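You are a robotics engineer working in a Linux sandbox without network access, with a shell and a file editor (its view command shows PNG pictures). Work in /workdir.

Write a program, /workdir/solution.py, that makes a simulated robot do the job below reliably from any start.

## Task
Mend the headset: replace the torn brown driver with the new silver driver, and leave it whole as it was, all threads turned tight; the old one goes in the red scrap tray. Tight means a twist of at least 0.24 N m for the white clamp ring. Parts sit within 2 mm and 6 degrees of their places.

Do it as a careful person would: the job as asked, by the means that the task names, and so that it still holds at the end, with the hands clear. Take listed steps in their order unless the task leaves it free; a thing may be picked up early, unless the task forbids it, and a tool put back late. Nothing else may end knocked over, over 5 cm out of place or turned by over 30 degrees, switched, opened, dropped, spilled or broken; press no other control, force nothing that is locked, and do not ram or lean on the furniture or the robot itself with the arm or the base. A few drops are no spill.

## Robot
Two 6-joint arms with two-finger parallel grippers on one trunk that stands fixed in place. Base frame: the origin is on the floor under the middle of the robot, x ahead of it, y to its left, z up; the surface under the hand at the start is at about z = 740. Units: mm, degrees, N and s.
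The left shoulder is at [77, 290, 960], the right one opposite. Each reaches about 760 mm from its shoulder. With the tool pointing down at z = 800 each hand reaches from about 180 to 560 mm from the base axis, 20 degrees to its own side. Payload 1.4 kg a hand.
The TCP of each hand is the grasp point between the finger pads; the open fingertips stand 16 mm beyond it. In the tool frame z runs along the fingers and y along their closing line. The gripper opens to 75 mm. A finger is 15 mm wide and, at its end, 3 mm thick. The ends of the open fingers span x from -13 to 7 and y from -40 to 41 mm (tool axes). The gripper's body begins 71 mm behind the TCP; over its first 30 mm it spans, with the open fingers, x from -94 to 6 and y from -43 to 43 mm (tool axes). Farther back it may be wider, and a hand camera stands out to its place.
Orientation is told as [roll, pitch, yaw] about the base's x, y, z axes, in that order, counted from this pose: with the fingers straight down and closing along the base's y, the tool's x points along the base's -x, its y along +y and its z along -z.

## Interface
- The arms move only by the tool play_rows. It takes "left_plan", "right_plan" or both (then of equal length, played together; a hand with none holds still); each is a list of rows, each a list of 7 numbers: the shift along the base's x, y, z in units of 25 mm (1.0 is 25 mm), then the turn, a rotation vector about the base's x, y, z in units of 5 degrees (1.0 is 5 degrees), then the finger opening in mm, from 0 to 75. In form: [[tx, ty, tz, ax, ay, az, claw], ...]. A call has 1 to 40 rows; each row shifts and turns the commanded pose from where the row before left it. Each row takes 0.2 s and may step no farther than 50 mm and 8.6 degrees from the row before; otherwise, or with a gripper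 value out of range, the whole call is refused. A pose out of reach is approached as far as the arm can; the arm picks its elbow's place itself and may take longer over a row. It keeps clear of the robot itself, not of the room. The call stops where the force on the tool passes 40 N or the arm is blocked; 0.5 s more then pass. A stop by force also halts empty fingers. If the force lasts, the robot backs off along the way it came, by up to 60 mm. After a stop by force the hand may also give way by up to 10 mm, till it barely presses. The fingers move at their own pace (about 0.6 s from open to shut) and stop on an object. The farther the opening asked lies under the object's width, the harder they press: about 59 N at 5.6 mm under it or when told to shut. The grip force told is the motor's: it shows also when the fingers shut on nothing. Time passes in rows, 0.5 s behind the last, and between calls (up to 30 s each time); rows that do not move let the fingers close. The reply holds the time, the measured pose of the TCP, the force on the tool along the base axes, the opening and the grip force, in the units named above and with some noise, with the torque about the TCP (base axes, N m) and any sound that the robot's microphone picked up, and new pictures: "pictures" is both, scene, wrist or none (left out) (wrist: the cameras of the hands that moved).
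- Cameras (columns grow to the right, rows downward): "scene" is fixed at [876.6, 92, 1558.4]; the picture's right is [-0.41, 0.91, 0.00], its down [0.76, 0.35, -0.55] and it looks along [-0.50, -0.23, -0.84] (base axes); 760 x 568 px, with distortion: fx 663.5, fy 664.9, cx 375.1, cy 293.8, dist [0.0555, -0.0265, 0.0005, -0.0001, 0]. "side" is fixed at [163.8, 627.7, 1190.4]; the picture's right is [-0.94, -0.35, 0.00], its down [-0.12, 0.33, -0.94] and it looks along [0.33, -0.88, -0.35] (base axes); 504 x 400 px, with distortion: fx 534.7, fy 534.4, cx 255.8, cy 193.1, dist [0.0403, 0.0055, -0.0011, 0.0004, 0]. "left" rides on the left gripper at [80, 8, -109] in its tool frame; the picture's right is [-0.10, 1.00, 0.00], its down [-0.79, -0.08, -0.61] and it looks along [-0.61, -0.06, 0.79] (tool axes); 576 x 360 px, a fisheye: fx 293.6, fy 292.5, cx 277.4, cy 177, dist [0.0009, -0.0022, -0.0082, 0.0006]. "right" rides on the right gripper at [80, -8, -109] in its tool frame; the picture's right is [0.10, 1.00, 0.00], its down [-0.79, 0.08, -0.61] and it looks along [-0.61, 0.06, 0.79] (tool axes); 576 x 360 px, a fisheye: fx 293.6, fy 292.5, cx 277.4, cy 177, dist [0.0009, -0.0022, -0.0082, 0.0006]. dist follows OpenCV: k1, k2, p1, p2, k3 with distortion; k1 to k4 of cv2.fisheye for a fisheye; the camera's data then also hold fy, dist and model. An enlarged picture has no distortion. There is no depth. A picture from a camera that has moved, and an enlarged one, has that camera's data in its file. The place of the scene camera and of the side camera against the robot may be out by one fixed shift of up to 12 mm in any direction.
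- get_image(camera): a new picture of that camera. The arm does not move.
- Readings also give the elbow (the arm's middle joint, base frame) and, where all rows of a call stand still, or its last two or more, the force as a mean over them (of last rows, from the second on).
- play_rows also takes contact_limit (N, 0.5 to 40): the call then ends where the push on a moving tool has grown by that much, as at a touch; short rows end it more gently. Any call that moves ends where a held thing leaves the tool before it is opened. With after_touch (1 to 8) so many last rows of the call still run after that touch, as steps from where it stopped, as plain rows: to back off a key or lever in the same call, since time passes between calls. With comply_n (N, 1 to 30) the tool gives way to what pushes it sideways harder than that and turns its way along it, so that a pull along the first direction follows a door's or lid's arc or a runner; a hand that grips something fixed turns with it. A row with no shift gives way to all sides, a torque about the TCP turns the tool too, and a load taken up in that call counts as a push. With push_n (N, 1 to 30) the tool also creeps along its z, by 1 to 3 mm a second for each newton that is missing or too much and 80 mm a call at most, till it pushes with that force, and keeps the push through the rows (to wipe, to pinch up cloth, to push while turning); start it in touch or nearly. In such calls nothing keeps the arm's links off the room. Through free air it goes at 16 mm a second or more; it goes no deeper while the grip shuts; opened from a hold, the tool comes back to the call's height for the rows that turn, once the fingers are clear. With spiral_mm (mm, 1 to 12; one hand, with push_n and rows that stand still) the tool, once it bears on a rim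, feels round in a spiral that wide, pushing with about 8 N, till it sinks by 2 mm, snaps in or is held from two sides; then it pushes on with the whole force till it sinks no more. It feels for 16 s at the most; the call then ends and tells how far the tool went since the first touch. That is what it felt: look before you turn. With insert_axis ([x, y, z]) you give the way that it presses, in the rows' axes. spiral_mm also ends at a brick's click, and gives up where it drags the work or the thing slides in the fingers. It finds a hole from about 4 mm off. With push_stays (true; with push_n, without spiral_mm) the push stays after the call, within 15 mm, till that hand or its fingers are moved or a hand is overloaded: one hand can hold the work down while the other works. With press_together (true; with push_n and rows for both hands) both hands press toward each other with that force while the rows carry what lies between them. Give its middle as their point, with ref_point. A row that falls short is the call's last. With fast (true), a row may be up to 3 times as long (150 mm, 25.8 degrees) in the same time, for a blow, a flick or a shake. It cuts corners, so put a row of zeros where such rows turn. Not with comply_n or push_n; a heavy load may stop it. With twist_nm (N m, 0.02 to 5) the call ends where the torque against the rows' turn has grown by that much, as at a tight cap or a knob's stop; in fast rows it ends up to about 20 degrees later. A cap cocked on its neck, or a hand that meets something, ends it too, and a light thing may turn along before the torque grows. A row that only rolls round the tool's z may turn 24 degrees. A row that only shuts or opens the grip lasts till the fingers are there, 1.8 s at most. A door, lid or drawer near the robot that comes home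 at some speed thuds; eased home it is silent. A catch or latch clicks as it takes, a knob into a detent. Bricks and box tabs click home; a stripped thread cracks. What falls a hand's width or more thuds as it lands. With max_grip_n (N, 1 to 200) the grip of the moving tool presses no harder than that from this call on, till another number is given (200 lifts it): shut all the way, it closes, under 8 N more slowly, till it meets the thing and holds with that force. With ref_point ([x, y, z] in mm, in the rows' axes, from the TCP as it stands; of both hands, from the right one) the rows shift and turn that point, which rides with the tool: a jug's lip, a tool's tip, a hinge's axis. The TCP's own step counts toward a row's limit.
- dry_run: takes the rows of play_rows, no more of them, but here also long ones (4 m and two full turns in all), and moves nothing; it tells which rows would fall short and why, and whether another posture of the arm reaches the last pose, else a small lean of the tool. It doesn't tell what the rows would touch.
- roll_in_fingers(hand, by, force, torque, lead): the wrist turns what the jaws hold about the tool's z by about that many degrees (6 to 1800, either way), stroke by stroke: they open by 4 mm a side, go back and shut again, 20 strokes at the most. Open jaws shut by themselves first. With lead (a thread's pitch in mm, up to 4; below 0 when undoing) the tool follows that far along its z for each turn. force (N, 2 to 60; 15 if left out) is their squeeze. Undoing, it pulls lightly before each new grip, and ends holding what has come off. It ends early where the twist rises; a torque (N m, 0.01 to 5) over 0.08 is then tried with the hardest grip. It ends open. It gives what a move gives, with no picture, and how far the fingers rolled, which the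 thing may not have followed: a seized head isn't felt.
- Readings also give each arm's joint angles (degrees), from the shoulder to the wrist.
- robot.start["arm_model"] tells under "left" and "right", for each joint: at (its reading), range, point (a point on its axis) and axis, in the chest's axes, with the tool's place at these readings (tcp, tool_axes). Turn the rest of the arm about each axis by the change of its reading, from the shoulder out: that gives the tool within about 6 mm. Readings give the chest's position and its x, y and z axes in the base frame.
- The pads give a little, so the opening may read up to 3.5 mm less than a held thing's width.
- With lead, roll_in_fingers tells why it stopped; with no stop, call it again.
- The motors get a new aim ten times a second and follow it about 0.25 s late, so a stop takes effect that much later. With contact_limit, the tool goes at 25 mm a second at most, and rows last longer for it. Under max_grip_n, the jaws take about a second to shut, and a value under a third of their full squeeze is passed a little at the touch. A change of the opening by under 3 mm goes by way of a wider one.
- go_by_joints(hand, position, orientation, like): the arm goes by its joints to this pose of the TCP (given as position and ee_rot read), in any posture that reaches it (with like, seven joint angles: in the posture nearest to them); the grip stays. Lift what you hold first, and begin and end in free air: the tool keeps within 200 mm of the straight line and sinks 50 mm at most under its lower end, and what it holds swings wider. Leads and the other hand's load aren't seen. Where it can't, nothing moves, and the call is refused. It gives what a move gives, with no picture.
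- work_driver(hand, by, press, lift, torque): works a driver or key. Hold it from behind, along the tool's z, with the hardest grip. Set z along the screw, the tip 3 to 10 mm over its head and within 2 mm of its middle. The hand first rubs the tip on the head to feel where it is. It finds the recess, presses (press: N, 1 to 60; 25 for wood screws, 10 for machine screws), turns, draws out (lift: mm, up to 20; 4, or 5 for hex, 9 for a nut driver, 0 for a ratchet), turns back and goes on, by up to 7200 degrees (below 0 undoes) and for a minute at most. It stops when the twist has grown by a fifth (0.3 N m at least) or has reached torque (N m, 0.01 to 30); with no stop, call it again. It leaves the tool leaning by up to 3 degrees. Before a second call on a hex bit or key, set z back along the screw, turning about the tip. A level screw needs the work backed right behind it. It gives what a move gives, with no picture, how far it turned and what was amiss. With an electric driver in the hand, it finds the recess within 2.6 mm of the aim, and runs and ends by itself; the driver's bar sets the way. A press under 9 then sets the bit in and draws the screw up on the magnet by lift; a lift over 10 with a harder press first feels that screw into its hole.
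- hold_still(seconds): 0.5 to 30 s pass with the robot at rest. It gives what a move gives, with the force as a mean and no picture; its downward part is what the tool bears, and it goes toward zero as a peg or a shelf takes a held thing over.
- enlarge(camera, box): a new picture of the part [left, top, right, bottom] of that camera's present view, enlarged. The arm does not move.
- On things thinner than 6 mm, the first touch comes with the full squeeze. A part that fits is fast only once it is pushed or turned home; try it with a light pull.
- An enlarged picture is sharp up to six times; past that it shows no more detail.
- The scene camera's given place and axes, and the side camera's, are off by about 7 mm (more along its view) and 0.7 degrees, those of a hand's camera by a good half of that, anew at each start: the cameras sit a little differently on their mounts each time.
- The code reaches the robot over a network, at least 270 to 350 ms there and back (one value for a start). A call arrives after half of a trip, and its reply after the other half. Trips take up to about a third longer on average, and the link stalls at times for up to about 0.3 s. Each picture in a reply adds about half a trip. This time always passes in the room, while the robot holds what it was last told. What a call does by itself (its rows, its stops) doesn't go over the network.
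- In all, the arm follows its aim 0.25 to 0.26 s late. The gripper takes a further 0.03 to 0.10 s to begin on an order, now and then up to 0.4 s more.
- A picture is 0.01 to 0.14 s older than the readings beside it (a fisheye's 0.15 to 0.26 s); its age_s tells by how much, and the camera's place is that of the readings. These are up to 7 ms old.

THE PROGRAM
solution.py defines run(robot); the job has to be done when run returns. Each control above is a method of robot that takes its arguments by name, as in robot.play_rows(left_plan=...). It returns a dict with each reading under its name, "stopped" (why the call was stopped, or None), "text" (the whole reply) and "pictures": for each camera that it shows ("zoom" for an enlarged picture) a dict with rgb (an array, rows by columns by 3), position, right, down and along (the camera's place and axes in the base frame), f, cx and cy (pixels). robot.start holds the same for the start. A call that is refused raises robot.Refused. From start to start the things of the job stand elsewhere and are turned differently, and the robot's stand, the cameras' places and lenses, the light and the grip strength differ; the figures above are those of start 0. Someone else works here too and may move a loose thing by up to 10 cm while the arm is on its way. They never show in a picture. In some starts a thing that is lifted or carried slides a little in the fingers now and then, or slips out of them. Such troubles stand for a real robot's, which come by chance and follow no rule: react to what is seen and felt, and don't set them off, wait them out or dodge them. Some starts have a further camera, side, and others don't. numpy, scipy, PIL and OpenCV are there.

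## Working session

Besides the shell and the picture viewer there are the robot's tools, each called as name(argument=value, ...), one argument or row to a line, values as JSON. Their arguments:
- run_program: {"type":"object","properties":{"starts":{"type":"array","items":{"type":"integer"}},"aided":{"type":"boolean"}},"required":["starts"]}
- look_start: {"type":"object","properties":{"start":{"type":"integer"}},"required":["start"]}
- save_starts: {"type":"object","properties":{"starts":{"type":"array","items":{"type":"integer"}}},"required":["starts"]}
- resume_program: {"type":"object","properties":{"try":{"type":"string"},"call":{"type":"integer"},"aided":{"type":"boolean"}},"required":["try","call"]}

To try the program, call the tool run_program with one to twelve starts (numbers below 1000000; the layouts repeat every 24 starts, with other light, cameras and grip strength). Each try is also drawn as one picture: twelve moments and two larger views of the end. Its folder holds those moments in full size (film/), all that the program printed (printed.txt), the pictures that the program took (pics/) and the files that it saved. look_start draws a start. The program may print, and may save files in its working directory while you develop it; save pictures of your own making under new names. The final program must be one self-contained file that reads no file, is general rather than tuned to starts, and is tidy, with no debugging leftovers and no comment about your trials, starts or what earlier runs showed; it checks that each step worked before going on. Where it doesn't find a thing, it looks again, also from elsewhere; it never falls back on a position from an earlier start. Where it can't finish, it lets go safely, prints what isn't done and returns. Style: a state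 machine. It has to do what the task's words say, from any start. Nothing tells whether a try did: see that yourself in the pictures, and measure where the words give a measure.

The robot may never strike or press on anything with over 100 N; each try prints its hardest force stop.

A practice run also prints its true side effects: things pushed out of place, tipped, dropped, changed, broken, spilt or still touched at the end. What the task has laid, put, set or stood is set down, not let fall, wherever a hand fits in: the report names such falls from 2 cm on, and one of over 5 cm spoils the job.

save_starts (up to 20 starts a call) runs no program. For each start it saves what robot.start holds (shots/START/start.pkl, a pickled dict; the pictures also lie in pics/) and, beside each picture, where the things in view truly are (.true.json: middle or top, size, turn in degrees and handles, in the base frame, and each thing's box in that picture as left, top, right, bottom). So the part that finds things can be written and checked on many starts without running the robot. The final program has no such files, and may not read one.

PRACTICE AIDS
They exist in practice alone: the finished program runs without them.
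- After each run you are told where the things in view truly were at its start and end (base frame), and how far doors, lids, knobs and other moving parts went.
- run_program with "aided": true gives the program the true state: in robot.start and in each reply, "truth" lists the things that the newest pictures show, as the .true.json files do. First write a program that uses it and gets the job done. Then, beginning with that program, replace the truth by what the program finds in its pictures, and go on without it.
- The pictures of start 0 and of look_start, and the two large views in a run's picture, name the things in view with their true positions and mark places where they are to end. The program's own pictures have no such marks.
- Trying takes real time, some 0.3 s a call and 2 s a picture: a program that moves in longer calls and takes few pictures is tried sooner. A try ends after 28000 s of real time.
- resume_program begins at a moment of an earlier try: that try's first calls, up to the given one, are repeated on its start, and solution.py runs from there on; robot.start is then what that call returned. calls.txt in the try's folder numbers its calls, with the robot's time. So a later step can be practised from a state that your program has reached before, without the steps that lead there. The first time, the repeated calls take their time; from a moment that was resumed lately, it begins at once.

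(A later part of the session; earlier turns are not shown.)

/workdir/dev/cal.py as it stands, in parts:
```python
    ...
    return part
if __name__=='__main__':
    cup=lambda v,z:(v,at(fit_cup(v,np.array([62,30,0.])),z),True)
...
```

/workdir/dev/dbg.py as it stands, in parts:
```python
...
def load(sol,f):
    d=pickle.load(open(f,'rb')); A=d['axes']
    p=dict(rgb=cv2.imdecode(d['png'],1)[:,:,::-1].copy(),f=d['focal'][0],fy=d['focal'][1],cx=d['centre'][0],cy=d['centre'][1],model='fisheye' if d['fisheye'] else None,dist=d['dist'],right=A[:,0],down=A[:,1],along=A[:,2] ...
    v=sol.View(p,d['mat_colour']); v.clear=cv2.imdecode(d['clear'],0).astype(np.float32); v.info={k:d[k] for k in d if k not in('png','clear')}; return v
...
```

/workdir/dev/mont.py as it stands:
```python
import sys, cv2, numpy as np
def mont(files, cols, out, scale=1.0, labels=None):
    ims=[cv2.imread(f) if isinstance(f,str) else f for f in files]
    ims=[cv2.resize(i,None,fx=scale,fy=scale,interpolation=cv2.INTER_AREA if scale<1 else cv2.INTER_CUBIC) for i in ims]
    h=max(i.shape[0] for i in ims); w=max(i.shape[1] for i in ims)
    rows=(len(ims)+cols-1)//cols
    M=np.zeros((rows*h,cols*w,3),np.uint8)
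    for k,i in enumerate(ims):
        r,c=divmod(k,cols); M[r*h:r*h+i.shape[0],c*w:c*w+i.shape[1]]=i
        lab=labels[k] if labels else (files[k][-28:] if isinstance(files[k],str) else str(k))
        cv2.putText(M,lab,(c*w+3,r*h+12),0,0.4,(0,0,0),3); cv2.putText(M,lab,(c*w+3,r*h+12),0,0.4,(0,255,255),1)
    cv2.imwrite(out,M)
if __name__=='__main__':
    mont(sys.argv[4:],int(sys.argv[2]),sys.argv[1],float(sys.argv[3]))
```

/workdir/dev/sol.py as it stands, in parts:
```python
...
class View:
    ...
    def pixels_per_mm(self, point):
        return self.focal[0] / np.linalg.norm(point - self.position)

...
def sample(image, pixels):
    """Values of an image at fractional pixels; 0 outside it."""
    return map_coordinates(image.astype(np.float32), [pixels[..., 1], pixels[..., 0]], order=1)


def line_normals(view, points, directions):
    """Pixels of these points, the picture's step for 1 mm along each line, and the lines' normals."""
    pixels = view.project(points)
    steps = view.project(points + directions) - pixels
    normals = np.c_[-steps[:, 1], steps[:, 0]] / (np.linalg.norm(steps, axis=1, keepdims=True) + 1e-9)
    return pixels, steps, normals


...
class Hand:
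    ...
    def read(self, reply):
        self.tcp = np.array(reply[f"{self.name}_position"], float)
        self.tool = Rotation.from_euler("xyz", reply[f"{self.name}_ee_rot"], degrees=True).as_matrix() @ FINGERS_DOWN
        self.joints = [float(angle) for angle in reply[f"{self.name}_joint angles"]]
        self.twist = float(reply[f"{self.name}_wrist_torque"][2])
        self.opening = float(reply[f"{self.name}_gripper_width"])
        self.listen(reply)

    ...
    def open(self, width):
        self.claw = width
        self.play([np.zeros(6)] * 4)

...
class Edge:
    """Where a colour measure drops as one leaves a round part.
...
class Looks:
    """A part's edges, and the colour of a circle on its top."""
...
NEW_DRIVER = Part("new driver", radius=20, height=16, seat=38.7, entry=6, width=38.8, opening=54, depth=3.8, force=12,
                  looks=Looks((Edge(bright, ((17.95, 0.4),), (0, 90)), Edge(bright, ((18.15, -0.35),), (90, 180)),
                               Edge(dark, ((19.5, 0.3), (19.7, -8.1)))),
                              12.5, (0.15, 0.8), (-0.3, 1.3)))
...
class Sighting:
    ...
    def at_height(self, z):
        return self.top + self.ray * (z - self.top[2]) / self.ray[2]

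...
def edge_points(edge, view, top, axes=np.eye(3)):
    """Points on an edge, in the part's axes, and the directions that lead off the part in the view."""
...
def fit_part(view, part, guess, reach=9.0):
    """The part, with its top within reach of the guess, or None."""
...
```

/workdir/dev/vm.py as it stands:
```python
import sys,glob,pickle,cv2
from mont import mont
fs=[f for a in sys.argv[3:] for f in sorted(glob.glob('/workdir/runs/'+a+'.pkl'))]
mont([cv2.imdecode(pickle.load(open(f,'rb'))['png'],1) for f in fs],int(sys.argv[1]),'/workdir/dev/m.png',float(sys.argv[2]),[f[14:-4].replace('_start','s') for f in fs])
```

View /workdir/dev/m.png

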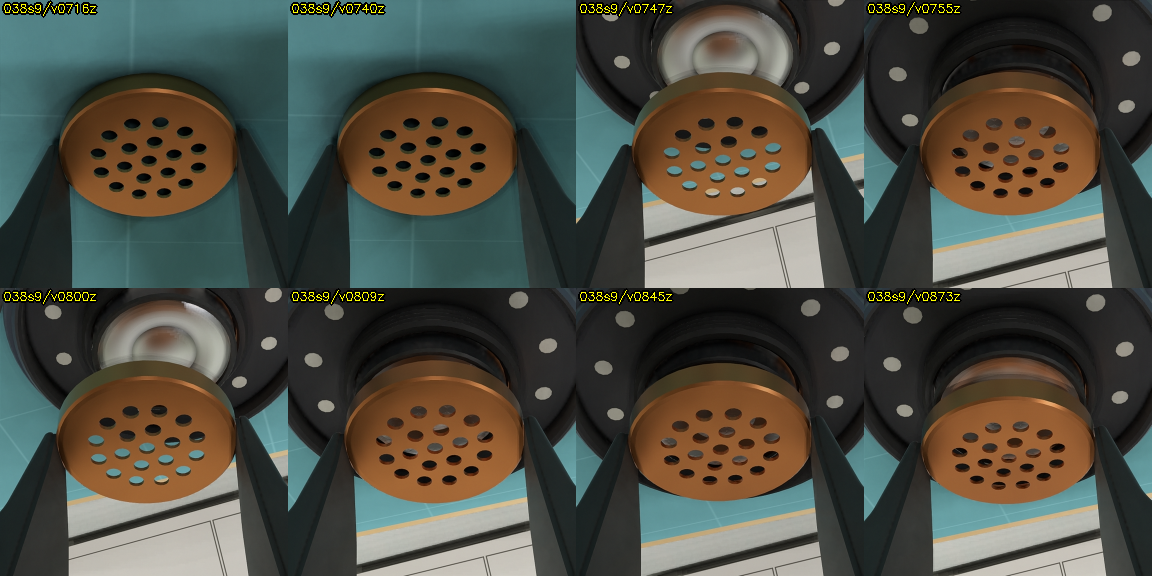

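```bash
cd /workdir/runs; awk '/== fit_new_driver/{f=1} f' 038_start2/log.txt | grep -v descend | cut -c1-150 | head -120
```

```text
    == fit_new_driver at call 411, t=659.5, real 23:26:35
    [412] look l  tip=[ 25.3 186.1 215.4] rpy=[  1.2 -12.8 -93.6] jump=[0.  0.1 0.3] n=[173, 167] w=74.7
      fit new driver: guess=[  55.  -257.5   16. ] top=[  55.3 -254.1   19.2] at_h=[  55.4 -259.9   16. ] lean=0.5 q=0.80
    [415] look l  tip=[ 24.6 186.  215.6] rpy=[  1.3 -12.8 -93.6] jump=[-0.7 -0.2  0.1] n=[158, 161] w=74.7
    [416] look r  tip=[-333.3 -195.1  214.1] rpy=[ -0.9 -12.1 -15.4] jump=[-1.  -2.7 -0.9] n=[172, 165] w=74.5
    [419] look r  tip=[  59.7 -255.9   53.7] rpy=[ -0.3 -34.9 -24.7] jump=[2.9 7.  5.7] n=[140] w=53.6
      fit new driver: guess=[  55.4 -259.9   16. ] top=[  53.7 -258.6   16.5] at_h=[  54.3 -258.9   16. ] lean=0.9 q=0.93
      fit new driver: guess=[  54.3 -258.9   16. ] top=[  53.7 -258.6   16.7] at_h=[  54.5 -259.    16. ] lean=0.9 q=0.94
    [428] look r  tip=[  58.8 -257.7   25.9] rpy=[ -0.3 -34.2 -23.4] jump=[ 1.3  2.6 -0.1] n=[122] w=53.6
      fit new driver: guess=[  54.5 -259.    16. ] top=[  54.5 -258.7   15.9] at_h=[  54.4 -258.6   16. ] lean=0.2 q=0.93
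    [436] shut 12 w=38.6 moved=[0.1 0.1 0.1] lag=[0.9 0.2 2.2]
    [437] look r  tip=[  54.6 -258.9    9.6] rpy=[ -0.5 -34.1 -23.4] jump=[-0.4 -0.6 -0.5] n=[112] w=38.6
      fit new driver: guess=[  54.4 -258.6   16. ] top=[  56.  -259.3   15. ] at_h=[  53.7 -258.5   16. ] lean=0.6 q=0.88
    [444] look r  tip=[-25.5 -21.1  38.6] rpy=[  0.7 -36.4  -0.9] jump=[ 0.5 -0.3  1.6] n=[215] w=38.5
    [452] look r  tip=[-25.4 -20.   18.1] rpy=[  0.1 -34.3  -0.6] jump=[ 0.4 -0.2 -0.4] n=[191] w=38.5
    [472] look l  tip=[-22.6 -21.9  46. ] rpy=[ -0.3 -12.2 -83.3] jump=[ 5.   2.5 -0.5] n=[161] w=53.9
      fit new driver: guess=[-27.  -19.8  16. ] top=[-26.6 -15.5  21.3] at_h=[-26.7 -19.4  16. ] lean=3.7 q=0.64
      fit new driver: guess=[-26.7 -19.4  16. ] top=[-26.6 -15.8  21. ] at_h=[-26.7 -19.4  16. ] lean=3.6 q=0.62
    [479] look l  tip=[-26.4 -20.4  25.5] rpy=[ -0.3 -11.9 -83.3] jump=[ 0.1  0.1 -0. ] n=[138] w=53.9
      fit new driver: guess=[-26.7 -19.4  16. ] top=[-26.5 -16.6  18. ] at_h=[-26.5 -18.3  16. ] lean=2.6 q=0.63
    [488] shut 12 w=38.8 moved=[ 0.7  0.4 -0.3] lag=[-0.6 -0.7  1.7]
    [489] look l  tip=[-26.9 -18.5  11. ] rpy=[  0.1 -12.  -83.3] jump=[ 0.1  0.1 -0.4] n=[106] w=38.8
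      fit new driver: guess=[-26.5 -18.3  16. ] top=[-27.1 -16.6  17.4] at_h=[-27.1 -18.   16. ] lean=2.1 q=0.71
    [494] look l  tip=[56.9 24.5 62.1] rpy=[  0.2 -13.7 -70.3] jump=[-2.2 -0.6  1.7] n=[154] w=38.8
      cup [61.5 30.6  0.4]
      fit new driver: guess=[56.6 25.  67. ] top=[57.3 23.  66.8] at_h=[57.3 23.3 67. ] lean=1.3 q=0.66
    [504] look l  tip=[61.6 33.4 46.2] rpy=[ -0.1 -12.4 -69.9] jump=[ 0.9  0.  -0.3] n=[190] w=38.8
      cup [61.6 30.5  0.1]
      fit new driver: guess=[62.4 30.5 49.4] top=[61.9 32.3 51.1] at_h=[62.3 30.7 49.4] lean=0.8 q=0.65
    [508] look l  tip=[61.7 33.5 42.7] rpy=[ -0.1 -12.4 -69.9] jump=[0.3 0.2 0.1] n=[191] w=38.8
    [525] look l  tip=[62.2 27.8 64. ] rpy=[  0.1 -13.2 -69.7] jump=[0.9 0.8 0.2] n=[225] w=74.8
      cup [61.7 30.7  0.5]
      fit new driver: guess=[61.7 30.7 39.7] top=[61.4 33.7 41.9] at_h=[61.8 32.  39.7] lean=6.7 q=0.59
    [529] look l  tip=[62.2 27.4 62.5] rpy=[  0.3 -13.  -69.8] jump=[ 0.1 -0.   0.2] n=[195] w=44.8
      cup [61.6 30.6  0.4]
      fit new driver: guess=[61.6 30.6 39.7] top=[61.3 33.7 42.1] at_h=[61.8 31.9 39.7] lean=7.3 q=0.63
    [535] look l  tip=[61.6 28.7 46.6] rpy=[  0.2 -12.2 -69.9] jump=[-1.  -0.8 -0.3] n=[171] w=44.8
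      cup [61.6 30.4  0.1]
      fit new driver: guess=[61.6 30.4 39.7] top=[61.3 33.5 41.8] at_h=[61.8 31.8 39.7] lean=7.9 q=0.67
    [543] shut 12 w=38.8 moved=[ 0.7 -0.   0.9] lag=[-0.9 -1.2  2.8]
    [544] look l  tip=[62.1 29.3 35.4] rpy=[  0.4 -12.4 -69.9] jump=[ 0.2  0.3 -0.5] n=[190] w=38.8
      fit new driver: guess=[62.1 30.5 38.2] top=[61.1 32.1 39.9] at_h=[61.5 30.5 38.2] lean=6.2 q=0.71
  setback: the new driver has tipped in the fingers
fit new driver
    == fit_new_driver at call 548, t=868.4, real 23:32:33
    [551] look l  tip=[61.8 28.9 62.2] rpy=[  0.7 -13.  -69.7] jump=[0.6 0.4 0.8] n=[194] w=74.8
      cup [61.6 30.6  0.5]
      fit new driver: guess=[61.6 30.6 39.7] top=[60.7 33.2 41.9] at_h=[61.2 31.5 39.7] lean=6.8 q=0.67
    [555] look l  tip=[61.8 28.5 62.9] rpy=[  0.7 -13.2 -69.6] jump=[0.2 0.1 0. ] n=[162] w=74.8
      cup [61.6 30.6  0.5]
      fit new driver: guess=[61.6 30.6 39.7] top=[60.7 33.3 42.1] at_h=[61.2 31.5 39.7] lean=7.2 q=0.69
    [559] look l  tip=[61.  28.2 63.1] rpy=[  0.4 -13.2 -69.7] jump=[ 0.   0.1 -0.2] n=[221] w=44.9
      cup [61.6 30.7  0.5]
      fit new driver: guess=[61.6 30.7 39.7] top=[60.8 33.3 42. ] at_h=[61.2 31.6 39.7] lean=7.5 q=0.73
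    [567] look l  tip=[61.5 24.9 47.7] rpy=[ -0.3 -12.8 -70.1] jump=[-1.6 -0.6 -0.1] n=[174] w=44.9
      cup [61.6 30.5  0.1]
      fit new driver: guess=[61.6 30.5 39.7] top=[60.7 32.3 39.5] at_h=[60.6 32.4 39.7] lean=2.9 q=0.56
    [571] look l  tip=[61.  30.  39.8] rpy=[ -0.3 -12.4 -69.9] jump=[-0.1 -0.4 -0.3] n=[155] w=44.9
    [577] shut 12 w=38.7 moved=[-0.3 -0.3  0.3] lag=[-1.6 -2.1  1.9]
    [578] look l  tip=[62.  29.1 35.2] rpy=[ -0.1 -13.1 -69.8] jump=[ 1.7  0.9 -0. ] n=[136] w=38.7
      fit new driver: guess=[60.8 31.6 38.7] top=[60.8 31.9 40.9] at_h=[61.4 29.7 38.7] lean=8.5 q=0.72
  setback: the new driver has tipped in the fingers
fit new driver
    == fit_new_driver at call 582, t=917.7, real 23:34:04
    [585] look l  tip=[61.2 26.6 62.6] rpy=[  0.3 -12.9 -70. ] jump=[-0.1  0.   0.5] n=[177] w=74.7
      cup [61.8 30.7  0.5]
      fit new driver: guess=[61.8 30.7 39.7] top=[60.9 33.  42. ] at_h=[61.3 31.3 39.7] lean=6.6 q=0.68
    [589] look l  tip=[60.5 27.4 62.8] rpy=[  0.3 -13.1 -70. ] jump=[-0.   0.2  0. ] n=[253] w=74.7
      cup [61.7 30.8  0.5]
      fit new driver: guess=[61.7 30.8 39.7] top=[60.8 33.  42. ] at_h=[61.2 31.3 39.7] lean=6.5 q=0.68
    [593] look l  tip=[60.5 27.4 62.4] rpy=[  0.4 -13.  -69.9] jump=[-0.2 -0.1  0.1] n=[199] w=45.0
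      cup [61.7 30.8  0.6]
      fit new driver: guess=[61.7 30.8 39.7] top=[60.8 33.  42. ] at_h=[61.2 31.3 39.7] lean=6.4 q=0.68
    [602] look l  tip=[61.5 27.1 47.3] rpy=[  0.1 -12.2 -69.8] jump=[-1.3 -0.9 -0.4] n=[202] w=45.0
      cup [61.7 30.5  0.1]
      fit new driver: guess=[61.7 30.5 39.7] top=[60.6 32.6 40.2] at_h=[60.7 32.2 39.7] lean=2.3 q=0.59
    [610] shut 12 w=38.5 moved=[ 0.6 -0.1  0.7] lag=[-1.4 -1.9  2. ]
    [611] look l  tip=[62.  29.7 35.7] rpy=[  0.1 -12.4 -69.8] jump=[1.5 0.7 0.1] n=[173] w=38.5
      fit new driver: guess=[60.9 31.4 38.7] top=[61.2 31.5 39.7] at_h=[61.4 30.6 38.7] lean=5.2 q=0.72
    [618] look l  tip=[60.2 33.9 39.6] rpy=[  0.1 -11.  -69.9] jump=[-0.1 -0.1 -0.7] n=[137] w=38.5
      cup [61.7 30.3 -0.2]
    [623] look l  tip=[-34.9 212.5  37.7] rpy=[  0.3 -12.6 -75.3] jump=[-5.1 -2.4  0. ] n=[95] w=38.5
    [627] look l  tip=[ -4.3 208.2  37.6] rpy=[  0.5 -13.1 -69.6] jump=[0.1 0.5 1.1] n=[127] w=38.4
    [634] look l  tip=[ -2.5 209.1  22. ] rpy=[ -0.  -12.7 -69.5] jump=[ 0.2 -0.1  0.2] n=[111] w=38.4
  setback: the new driver sat 0.3 mm and 6.5 degrees off its seat
fit new driver
    == fit_new_driver at call 643, t=1004.8, real 23:36:39
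    [646] look l  tip=[ -3.5 207.5  43.1] rpy=[  0.2 -12.4 -69. ] jump=[ 0.8  0.3 -0.4] n=[123] w=53.7
      fit new driver: guess=[ -3.6 212.   16. ] top=[ -5.9 217.7  20.6] at_h=[ -5.  214.6  16. ] lean=3.9 q=0.66
      fit new driver: guess=[ -5.  214.6  16. ] top=[ -5.9 217.6  20.6] at_h=[ -5.  214.5  16. ] lean=3.9 q=0.65
    [653] look l  tip=[ -5.  212.6  25.7] rpy=[  0.3 -12.2 -69.5] jump=[-0.7 -0.2  0.1] n=[118] w=53.7
      fit new driver: guess=[ -5.  214.5  16. ] top=[ -6.  217.5  19.6] at_h=[ -5.2 214.5  16. ] lean=3.6 q=0.65
    [661] shut 12 w=38.8 moved=[-0.3 -0.1  0. ] lag=[-1.2 -1.4  1. ]
    [662] look l  tip=[ -4.2 213.   12.9] rpy=[  0.5 -12.2 -69.4] jump=[0.8 0.3 0.3] n=[102] w=38.8
      fit new driver: guess=[ -5.2 214.5  16. ] top=[ -5.3 217.2  19. ] at_h=[ -4.6 214.5  16. ] lean=3.2 q=0.77
    [667] look l  tip=[66.  28.3 60.4] rpy=[  0.4 -12.8 -69.6] jump=[ 4.3  2.1 -0.4] n=[166] w=38.5
      cup [61.7 30.7  0.2]
      fit new driver: guess=[65.7 29.8 63.4] top=[66.6 30.6 63.1] at_h=[66.5 31.  63.4] lean=7.1 q=0.56
  setback: the new driver does not sit level in the fingers
    [672] look l  tip=[-20.  -26.   40.6] rpy=[  0.1 -12.2 -82.5] jump=[-0.  -0.7 -1. ] n=[127] w=38.5
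    [677] look l  tip=[-20.7 -21.4  22.3] rpy=[  0.2 -12.1 -82.4] jump=[-0.5  0.  -0.3] n=[97] w=38.5
fit new driver
    == fit_new_driver at call 688, t=1069.1, real 23:38:22
    [691] look l  tip=[-20.8 -24.   45.5] rpy=[  0.3 -12.9 -82.5] jump=[0.4 0.2 0.3] n=[149] w=54.0
      fit new driver: guess=[-20.8 -19.6  16. ] top=[-21.6 -15.1  21.6] at_h=[-21.5 -19.2  16. ] lean=3.9 q=0.63
      fit new driver: guess=[-21.5 -19.2  16. ] top=[-21.5 -15.1  21.7] at_h=[-21.4 -19.3  16. ] lean=4.0 q=0.62
    [700] look l  tip=[-22.  -21.2  24.6] rpy=[  0.1 -11.8 -82.7] jump=[-0.8 -0.2 -0.4] n=[110] w=54.0
      fit new driver: guess=[-21.4 -19.3  16. ] top=[-21.5 -16.1  18.6] at_h=[-21.4 -18.3  16. ] lean=2.1 q=0.58
    [708] shut 12 w=38.8 moved=[ 0.1  0.1 -0.1] lag=[-0.1 -1.4  2.3]
    [709] look l  tip=[-21.7 -20.4  12.7] rpy=[  0.2 -11.9 -83. ] jump=[-0.1 -0.1 -0.2] n=[111] w=38.8
      fit new driver: guess=[-21.4 -18.3  16. ] top=[-22.3 -16.3  18. ] at_h=[-22.3 -18.1  16. ] lean=1.8 q=0.65
    [714] look l  tip=[59.1 24.8 63.5] rpy=[  0.5 -13.7 -70.1] jump=[-1.2 -0.2  1.6] n=[174] w=38.8
      cup [61.6 30.7  0.3]
      fit new driver: guess=[58.  26.9 66.7] top=[60.2 20.3 63.5] at_h=[59.4 23.5 66.7] lean=1.4 q=0.64
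    [722] look l  tip=[60.2 37.8 51.5] rpy=[  0.1 -11.6 -69.7] jump=[ 0.4 -0.3 -0.6] n=[149] w=38.8
      cup [61.7 30.5  0. ]
      fit new driver: guess=[61.8 31.5 49.4] top=[62.6 32.6 49.5] at_h=[62.6 32.5 49.4] lean=4.5 q=0.60
    [726] look l  tip=[60.6 37.2 48.9] rpy=[  0.  -11.6 -69.7] jump=[0.2 0.1 0.1] n=[126] w=38.8
    [731] look l  tip=[59.8 39.3 46.8] rpy=[  0.  -11.3 -69.7] jump=[0.8 0.7 0.1] n=[141] w=38.8
    [735] look l  tip=[60.1 37.9 45.1] rpy=[  0.  -11.3 -69.7] jump=[ 1.1  0.1 -0.3] n=[165] w=38.8
```

```bash
cd /workdir/dev; python3 vm.py 4 0.55 '038_start2/v0429z' '038_start2/v0473z' '038_start2/v0480z' '038_start2/v0490z' '038_start2/v0496z' '038_start2/v0506z' '038_start2/v0526z' '038_start2/v0536z' '038_start2/v0545z' '038_start2/v0647z' '038_start2/v0669z' '038_start2/v0716z'
```

```text
(no output)
```

View /workdir/dev/m.png

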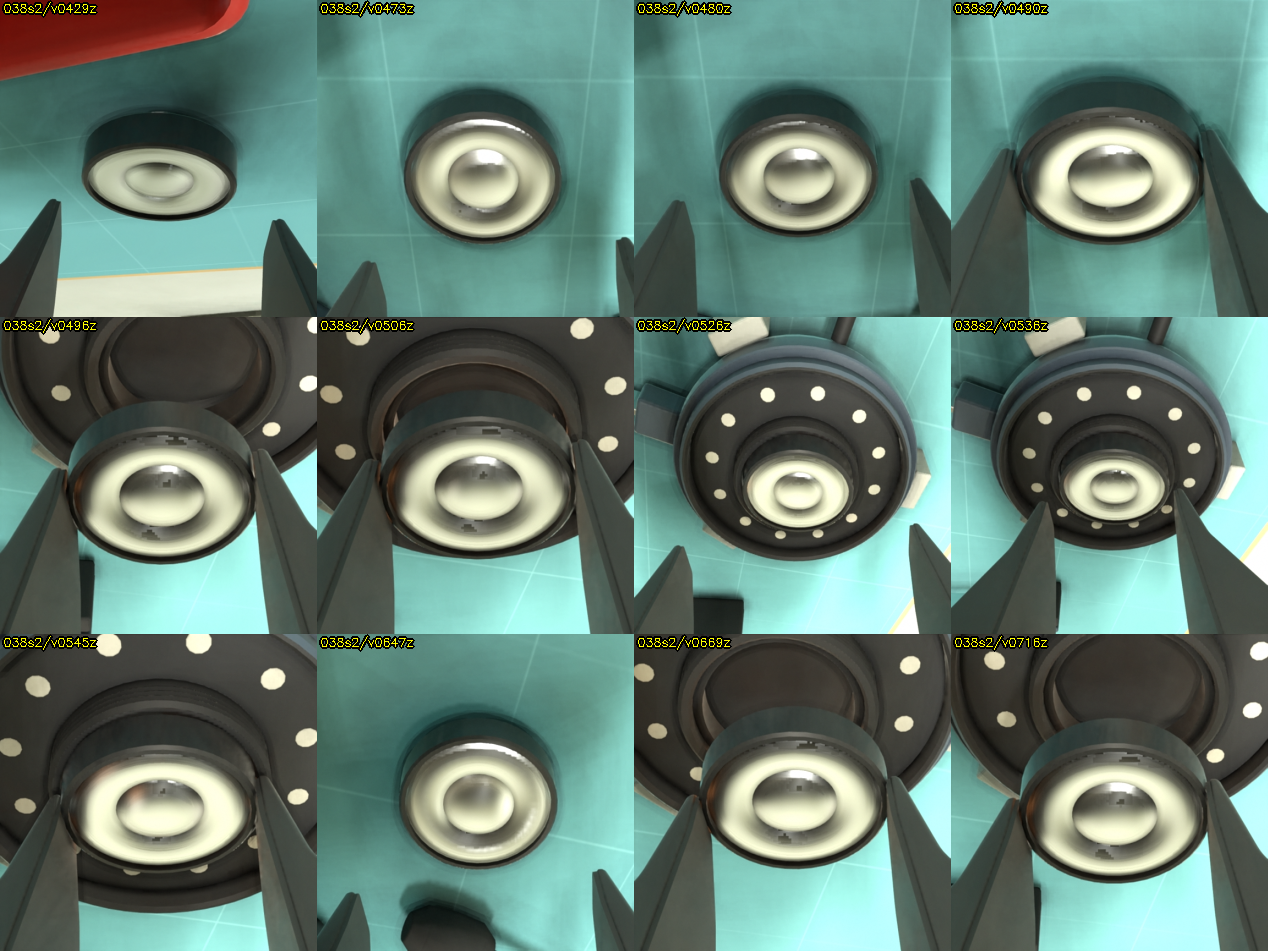

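```bash
cd /workdir/dev; nproc; free -g | head -2; cat > idx.py <<'E'
"""index of zoom views by the part that was fitted in them, from the logs"""
import re,glob,os,numpy as np
def fits(run):
    """yields (file, part name, guess)"""
    L=open(f'/workdir/runs/{run}/log.txt').read().split('\n'); zs=sorted(int(os.path.basename(f)[1:5]) for f in glob.glob(f'/workdir/runs/{run}/v*z.pkl'))
    n=0; k=0; out=[]; prev=None
    for l in L:
        m=re.match(r'\s+\[(\d+)\]',l)
        if m: n=int(m.group(1)); k=0; prev=None; continue
        m=re.match(r'\s+fit ([a-z ]+): guess=\[([^\]]*)\]',l)
        if l.startswith('      cup'): k+=1; prev='cup'; continue
        if m:
            g=np.array(m.group(2).split(),float)
            nz=[z for z in zs if z>n]
            if not nz: continue
            import pickle
            # candidates: the next few zooms; take the one whose aim suits
            best=None
            for z in nz[:4]:
                if z>n+4: break
                d=pickle.load(open(f'/workdir/runs/{run}/v{z:04d}z.pkl','rb')); p=d['point']
                e=min(np.linalg.norm(p-(g-[0,0,4])),np.linalg.norm(p-g),np.linalg.norm(p[:2]-g[:2])+1.5 if p[2] in (38,48) else 99)
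                if best is None or e<best[0]-1e-6: best=(e,z)
            if best and best[0]<5: out.append((f'/workdir/runs/{run}/v{best[1]:04d}z.pkl',m.group(1),g))
    seen=set(); res=[]
    for o in out:
        if o[:2] not in seen: seen.add(o[:2]); res.append(o)
    return res
E
python3 - <<'E'
import idx,glob,collections,pickle
al=[]
for r in sorted(glob.glob('/workdir/runs/03[5-8]*/log.txt')):
    r=r.split('/')[3]; f=idx.fits(r); al+=f; print(r,collections.Counter(x[1] for x in f))
pickle.dump(al,open('/tmp/fits.pk','wb'))
for x in al:
    if x[1]=='new driver' and 'start2' not in x[0]: print(x[0][14:-4],x[2])
E
```

```text
2
               total        used        free      shared  buff/cache   available
Mem:               3           0           3           0           0           3
037_start0 Counter({'torn driver': 42, 'clamp ring': 11, 'ear pad': 5, 'grille': 3})
037_start4 Counter({'torn driver': 20, 'ear pad': 13, 'clamp ring': 9, 'grille': 3})
038_start0 Counter({'grille': 40, 'clamp ring': 21, 'ear pad': 14, 'new driver': 12, 'torn driver': 7})
038_start2 Counter({'new driver': 53, 'clamp ring': 8, 'torn driver': 7, 'ear pad': 5, 'grille': 3})
038_start5 Counter({'ear pad': 12})
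038_start9 Counter({'grille': 45, 'new driver': 15, 'ear pad': 11, 'clamp ring': 8, 'torn driver': 7})
038_start0/v0404z [ -12.5 -147.5   16. ]
038_start0/v0408z [ -10.1 -149.    16. ]
038_start0/v0409z [  -9.7 -150.1   16. ]
038_start0/v0417z [  -9.6 -150.2   16. ]
038_start0/v0427z [ -10.6 -149.5   16. ]
038_start0/v0434z [ -10.6 -149.5   16. ]
038_start0/v0435z [ -10.1 -151.4   16. ]
038_start0/v0443z [ -10.  -151.5   16. ]
038_start0/v0452z [ -11.4 -150.    16. ]
038_start0/v0459z [66.9 27.1 72.2]
038_start0/v0466z [62.4 30.3 49.8]
038_start0/v0499z [61.8 30.1 39.7]
038_start9/v0535z [ 130.  -197.5   16. ]
038_start9/v0541z [ 133.2 -198.7   16. ]
038_start9/v0545z [ 131.5 -198.6   16. ]
038_start9/v0551z [ 131.3 -198.8   16. ]
038_start9/v0578z [ 131.6 -198.5   16. ]
038_start9/v0582z [ 131.6 -198.7   16. ]
038_start9/v0589z [ 131.5 -198.7   16. ]
038_start9/v0597z [ 132.  -198.2   16. ]
038_start9/v0631z [-19.6 -43.5  16. ]
038_start9/v0632z [-20.4 -43.3  16. ]
038_start9/v0640z [-20.  -43.5  16. ]
038_start9/v0649z [-20.5 -43.3  16. ]
038_start9/v0655z [64.3 25.7 69.7]
038_start9/v0663z [63.7 31.2 49.3]
038_start9/v0691z [63.6 30.3 39.7]
```

```bash
cd /workdir/dev; python3 vm.py 3 0.75 '038_start0/v0452z' '038_start0/v0466z' '038_start0/v0499z' '038_start9/v0649z' '038_start9/v0663z' '038_start9/v0691z' '038_start2/v0490z' '038_start2/v0506z' '038_start2/v0526z'
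```

```text
(no output)
```

View /workdir/dev/m.png

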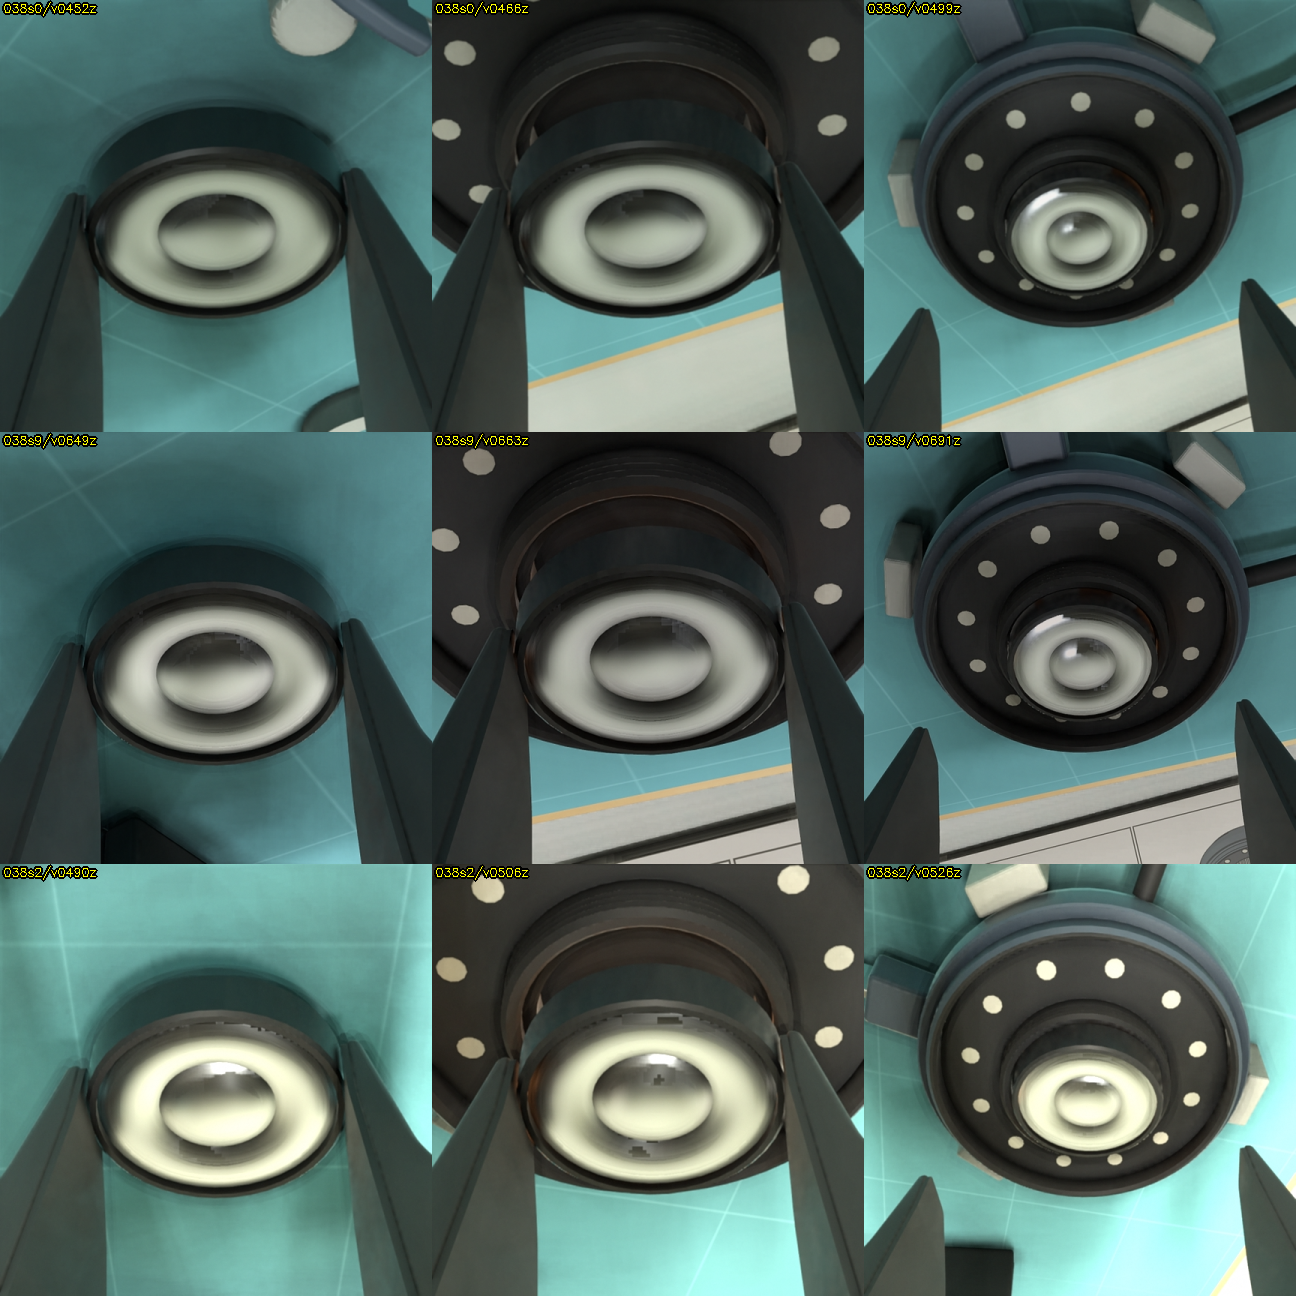

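```bash
cd /workdir/dev; cat > cal2.py <<'E'
import sol,dbg,pickle,numpy as np,dataclasses
from sol import *
np.set_printoptions(precision=2,suppress=True,linewidth=200)
al=pickle.load(open('/tmp/fits.pk','rb'))
def offs(view,edge,top,window=2.0):
    image=edge.measure(view); points,across=edge_points(edge,view,top)
    pixels,steps,_=line_normals(view,top+points,across); blur=max(0.3,1.2/view.pixels_per_mm(top))
    o=np.linspace(-window,window,81); line=pixels[:,None]+o[:,None]*steps[:,None]
    drop=sample(image,line-blur*steps[:,None])-sample(image,line+blur*steps[:,None])
    ok=sample(view.clear,line).min(1)>.9
    ang=np.arange(edge.arc[0]+2.5,edge.arc[1],5); ang=np.r_[ang,ang]
    return ang[ok],o[drop.argmax(1)][ok],drop.max(1)[ok]
if __name__=='__main__':
    sil=Edge(dark,((19.5,0.3),(19.7,-8.1)))
    P=dataclasses.replace(NEW_DRIVER,looks=Looks((Edge(bright,((18.15,-.35),),(120,180)),sil),12.5,(-9,9),(-9,9)))
    E={'sil':sil,'silver':Edge(bright,((18.15,-.35),)),'domeN':Edge(dark,((9,0),),(0,110)),'domeF':Edge(bright,((9,0),),(70,180))}
    R={k:[] for k in E}
    for f,n,g in al:
        if n!='new driver' or abs(g[2]-16)>.1: continue
        v=dbg.load(sol,f)
        if v.position[2]>220: continue
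        s=fit_part(v,P,g)
        if s is None: print(f,'none'); continue
        top=s.at_height(16); el=np.degrees(np.arcsin(-s.ray[2]))
        print(f[14:],s.top-top,f'{s.lean:.1f} q={s.quality:.2f} el={el:.0f}')
        for k,e in E.items(): R[k].append(np.c_[(*offs(v,e,top),)]); R[k][-1]=np.c_[R[k][-1],np.full(len(R[k][-1]),el)]
    for k in E:
        a=np.vstack(R[k])
        for lo,hi in((0,38),(38,52),(52,90)):
            print(k,lo,hi)
            for q,name in ((1,'off'),(2,'drop')):
                print('   ',name,[ (b,*np.round(np.percentile(a[m,q],[15,50,85]),2).tolist()) for b in range(0,180,20) if (m:=(a[:,0]>=b)&(a[:,0]<b+20)&(a[:,3]>=lo)&(a[:,3]<hi)).sum()>3])
E
python3 cal2.py 2>&1 | cut -c1-330
```

```text
038_start0/v0408z.pkl [-0.87  0.87  1.37] 1.8 q=0.80 el=48
038_start0/v0409z.pkl [-1.2   1.19  1.88] 2.0 q=0.83 el=48
038_start0/v0417z.pkl [-0.63  0.68  0.88] 1.9 q=0.83 el=44
038_start0/v0427z.pkl [-0.86  0.94  1.03] 1.7 q=0.90 el=39
038_start0/v0434z.pkl [-1.09  1.19  1.81] 1.5 q=0.83 el=48
038_start0/v0435z.pkl [-1.5   1.64  2.49] 2.0 q=0.81 el=48
038_start0/v0443z.pkl [-0.77  0.85  1.12] 2.1 q=0.81 el=44
038_start0/v0452z.pkl [ 0.06 -0.06 -0.07] 0.8 q=0.91 el=39
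038_start2/v0420z.pkl [-0.35  0.15  0.29] 1.1 q=0.90 el=37
038_start2/v0421z.pkl [-0.66  0.28  0.54] 1.2 q=0.89 el=37
038_start2/v0429z.pkl [ 0.01 -0.   -0.01] 0.8 q=0.92 el=29
038_start2/v0438z.pkl [ 3.79 -1.38 -1.67] 1.6 q=0.91 el=23
038_start2/v0473z.pkl [0.06 1.11 1.55] 5.2 q=0.65 el=54
038_start2/v0474z.pkl [0.05 0.94 1.32] 5.2 q=0.68 el=54
038_start2/v0480z.pkl [0.01 0.69 0.82] 4.0 q=0.69 el=50
038_start2/v0490z.pkl [0.02 1.63 1.67] 6.9 q=0.83 el=46
038_start2/v0647z.pkl [-0.73  2.67  3.93] 2.0 q=0.61 el=55
038_start2/v0648z.pkl [-0.72  2.65  3.9 ] 2.2 q=0.60 el=55
038_start2/v0654z.pkl [-0.67  2.54  3.09] 1.4 q=0.69 el=50
038_start2/v0663z.pkl [-0.63  2.44  2.63] 1.3 q=0.82 el=46
038_start2/v0692z.pkl [-0.02  1.42  1.98] 5.8 q=0.67 el=54
038_start2/v0693z.pkl [-0.02  1.31  1.83] 5.8 q=0.67 el=54
038_start2/v0701z.pkl [-0.01  0.35  0.42] 4.7 q=0.69 el=50
038_start2/v0710z.pkl [0.01 1.22 1.3 ] 6.9 q=0.83 el=47
038_start9/v0541z.pkl [-0.43 -0.21  0.31] 0.9 q=0.90 el=33
038_start9/v0545z.pkl [-0.17 -0.15  0.15] 0.9 q=0.85 el=33
038_start9/v0551z.pkl [ 0.04  0.03 -0.02] 0.3 q=0.91 el=25
038_start9/v0578z.pkl [-0.55 -0.27  0.4 ] 1.0 q=0.91 el=33
038_start9/v0582z.pkl [-0.32 -0.28  0.27] 0.8 q=0.86 el=33
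038_start9/v0589z.pkl [-0.3  -0.27  0.18] 0.2 q=0.88 el=24
038_start9/v0597z.pkl [ 0.07  0.06 -0.03] 1.2 q=0.93 el=18
038_start9/v0631z.pkl [-2.48  1.43  3.67] 5.2 q=0.58 el=52
038_start9/v0632z.pkl [-2.7   1.56  3.98] 4.9 q=0.62 el=52
038_start9/v0640z.pkl [-2.02  1.12  2.43] 3.2 q=0.64 el=46
038_start9/v0649z.pkl [-0.84  0.47  0.91] 2.0 q=0.87 el=43
sil 0 38
    off [(0, -0.15, 0.35, 1.15), (20, -0.2, -0.02, 0.4), (40, -0.15, -0.05, 0.05), (60, -0.19, 0.0, 0.55), (80, 0.1, 0.2, 0.35), (100, -0.7, 0.0, 0.15), (120, -0.5, -0.05, 0.15), (140, -0.35, -0.05, 0.3), (160, -0.3, -0.1, 0.35)]
    drop [(0, 0.28, 0.53, 1.04), (20, 0.29, 0.46, 0.56), (40, 0.32, 0.51, 0.66), (60, 0.17, 0.4, 0.5), (80, 0.38, 0.56, 0.95), (100, 0.61, 0.8, 1.05), (120, 0.91, 1.07, 1.32), (140, 1.07, 1.29, 1.59), (160, 1.28, 1.47, 1.88)]
sil 38 52
    off [(0, -0.15, 0.1, 0.5), (20, 0.0, 0.2, 0.6), (40, 0.1, 0.33, 0.85), (60, 0.0, 0.4, 1.2), (80, 0.25, 0.65, 1.05), (100, -0.8, -0.5, 0.6), (120, -0.7, -0.5, -0.15), (140, -0.55, -0.35, 0.15), (160, -0.45, -0.3, 0.64)]
    drop [(0, 0.27, 0.49, 0.6), (20, 0.26, 0.45, 0.6), (40, 0.25, 0.37, 0.51), (60, 0.17, 0.22, 0.33), (80, 0.16, 0.33, 0.45), (100, 0.22, 0.43, 0.64), (120, 0.69, 0.77, 0.89), (140, 0.71, 0.81, 0.97), (160, 0.78, 0.91, 1.06)]
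sil 52 90
    off [(0, 0.16, 0.3, 0.54), (20, 0.11, 0.2, 1.01), (40, 0.06, 0.35, 0.93), (60, 0.3, 0.63, 1.45), (80, -0.65, 0.65, 1.29), (100, -0.65, -0.25, 0.8), (120, -1.04, -0.37, 0.8), (140, -0.45, -0.2, 0.75), (160, -0.15, 0.12, 0.5)]
    drop [(0, 0.33, 0.37, 0.45), (20, 0.33, 0.41, 0.54), (40, 0.27, 0.34, 0.42), (60, 0.16, 0.25, 0.33), (80, 0.04, 0.27, 0.54), (100, 0.17, 0.34, 0.53), (120, 0.49, 0.7, 0.87), (140, 0.66, 0.82, 0.92), (160, 0.76, 0.86, 1.07)]
silver 0 38
    off [(0, -0.8, -0.7, -0.6), (20, -0.7, -0.65, -0.55), (40, -0.6, -0.5, -0.35), (60, -0.35, -0.2, 0.0), (80, -0.1, 0.05, 0.15), (100, -0.18, -0.1, 0.0), (120, -0.25, -0.15, -0.05), (140, -0.25, -0.15, 0.0), (160, -0.25, -0.15, 0.05)]
    drop [(0, 0.72, 1.08, 1.38), (20, 0.78, 1.0, 1.21), (40, 0.86, 0.97, 1.13), (60, 0.62, 0.76, 0.91), (80, 0.36, 0.48, 0.64), (100, 0.86, 1.25, 1.53), (120, 1.62, 1.78, 2.07), (140, 1.79, 1.96, 2.22), (160, 1.76, 1.99, 2.21)]
silver 38 52
    off [(0, -0.9, 0.95, 1.45), (20, -0.8, 0.95, 1.5), (40, -1.65, -0.17, 0.99), (60, -1.05, 0.1, 0.55), (80, -0.54, 0.25, 1.0), (100, -0.15, 0.15, 0.9), (120, -0.15, 0.15, 0.5), (140, -0.15, 0.15, 0.65), (160, -0.1, 0.1, 1.04)]
    drop [(0, 0.6, 0.75, 1.03), (20, 0.41, 0.54, 0.79), (40, 0.3, 0.4, 0.62), (60, 0.31, 0.53, 0.74), (80, 0.39, 0.54, 0.65), (100, 0.65, 0.98, 1.27), (120, 1.31, 1.47, 1.67), (140, 1.44, 1.6, 1.89), (160, 1.55, 1.65, 1.91)]
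silver 52 90
    off [(0, -1.5, -1.05, -0.71), (20, -1.75, -0.8, 0.15), (40, -0.8, -0.42, 0.4), (60, -0.5, 0.15, 1.0), (80, -0.6, 0.25, 1.4), (100, -1.15, 0.3, 1.6), (120, -0.17, 0.45, 1.6), (140, 0.25, 0.5, 1.45), (160, 0.5, 0.7, 1.14)]
    drop [(0, 0.79, 1.05, 1.19), (20, 0.46, 0.7, 1.17), (40, 0.35, 0.45, 0.77), (60, 0.33, 0.41, 0.66), (80, 0.35, 0.51, 0.65), (100, 0.39, 0.64, 0.98), (120, 1.05, 1.32, 1.53), (140, 1.29, 1.49, 1.62), (160, 1.45, 1.58, 1.77)]
domeN 0 38
    off [(0, 1.1, 1.3, 1.35), (20, 1.05, 1.3, 1.45), (40, 1.1, 1.3, 1.45), (60, 0.25, 0.75, 1.3), (80, -0.55, -0.35, -0.1), (100, -0.75, -0.65, -0.52)]
    drop [(0, 0.76, 1.01, 1.16), (20, 0.28, 0.47, 0.74), (40, 0.16, 0.21, 0.3), (60, 0.08, 0.11, 0.18), (80, 0.09, 0.13, 0.19), (100, 0.1, 0.16, 0.2)]
domeN 38 52
    off [(0, -0.29, 0.68, 1.1), (20, -1.29, 0.45, 1.0), (40, -0.24, 0.6, 1.05), (60, -0.3, 0.5, 0.94), (80, -0.64, 0.1, 1.03), (100, -0.65, -0.05, 0.5)]
    drop [(0, 0.23, 0.61, 0.94), (20, 0.49, 0.75, 1.13), (40, 0.31, 0.81, 1.24), (60, 0.12, 0.27, 1.04), (80, 0.12, 0.17, 0.39), (100, 0.13, 0.16, 0.2)]
domeN 52 90
    off [(0, 0.0, 0.25, 0.59), (20, -0.75, 0.23, 0.8), (40, -1.74, -1.0, 0.3), (60, -1.3, -0.4, 1.39), (80, -1.2, 0.25, 1.7), (100, -0.95, 0.2, 1.75)]
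    drop [(0, 0.12, 0.17, 0.57), (20, 0.11, 0.39, 0.55), (40, 0.22, 0.44, 0.56), (60, 0.12, 0.21, 0.59), (80, 0.13, 0.18, 0.45), (100, 0.12, 0.17, 0.22)]
domeF 0 38
    off [(60, -0.83, -0.62, -0.42), (80, -1.25, -1.1, -0.95), (100, -1.5, -1.4, -1.25), (120, -1.65, -1.55, -1.1), (140, -1.7, -1.5, 1.65), (160, -1.75, -1.65, 1.45)]
    drop [(60, 0.08, 0.1, 0.13), (80, 0.11, 0.13, 0.17), (100, 0.15, 0.18, 0.2), (120, 0.11, 0.18, 0.24), (140, 0.13, 0.18, 0.33), (160, 0.12, 0.21, 0.32)]
domeF 38 52
    off [(60, -1.1, -0.5, 0.0), (80, -1.14, -0.65, 0.64), (100, -1.2, -0.77, 0.18), (120, -1.05, -0.82, -0.3), (140, -1.1, -0.87, -0.26), (160, -1.05, -0.9, 0.05)]
    drop [(60, 0.12, 0.15, 0.18), (80, 0.13, 0.16, 0.2), (100, 0.16, 0.27, 0.59), (120, 0.48, 0.67, 1.02), (140, 0.76, 0.91, 1.13), (160, 0.78, 1.01, 1.17)]
domeF 52 90
    off [(60, -1.9, -0.45, 0.75), (80, -1.95, -0.42, 0.99), (100, -1.64, -0.3, 1.05), (120, -0.99, -0.32, 0.9), (140, -0.59, -0.35, 0.54), (160, -0.45, -0.3, 1.19)]
    drop [(60, 0.12, 0.15, 0.21), (80, 0.13, 0.17, 0.4), (100, 0.17, 0.32, 0.77), (120, 0.38, 0.72, 0.93), (140, 0.51, 0.66, 0.91), (160, 0.41, 0.6, 0.89)]
```

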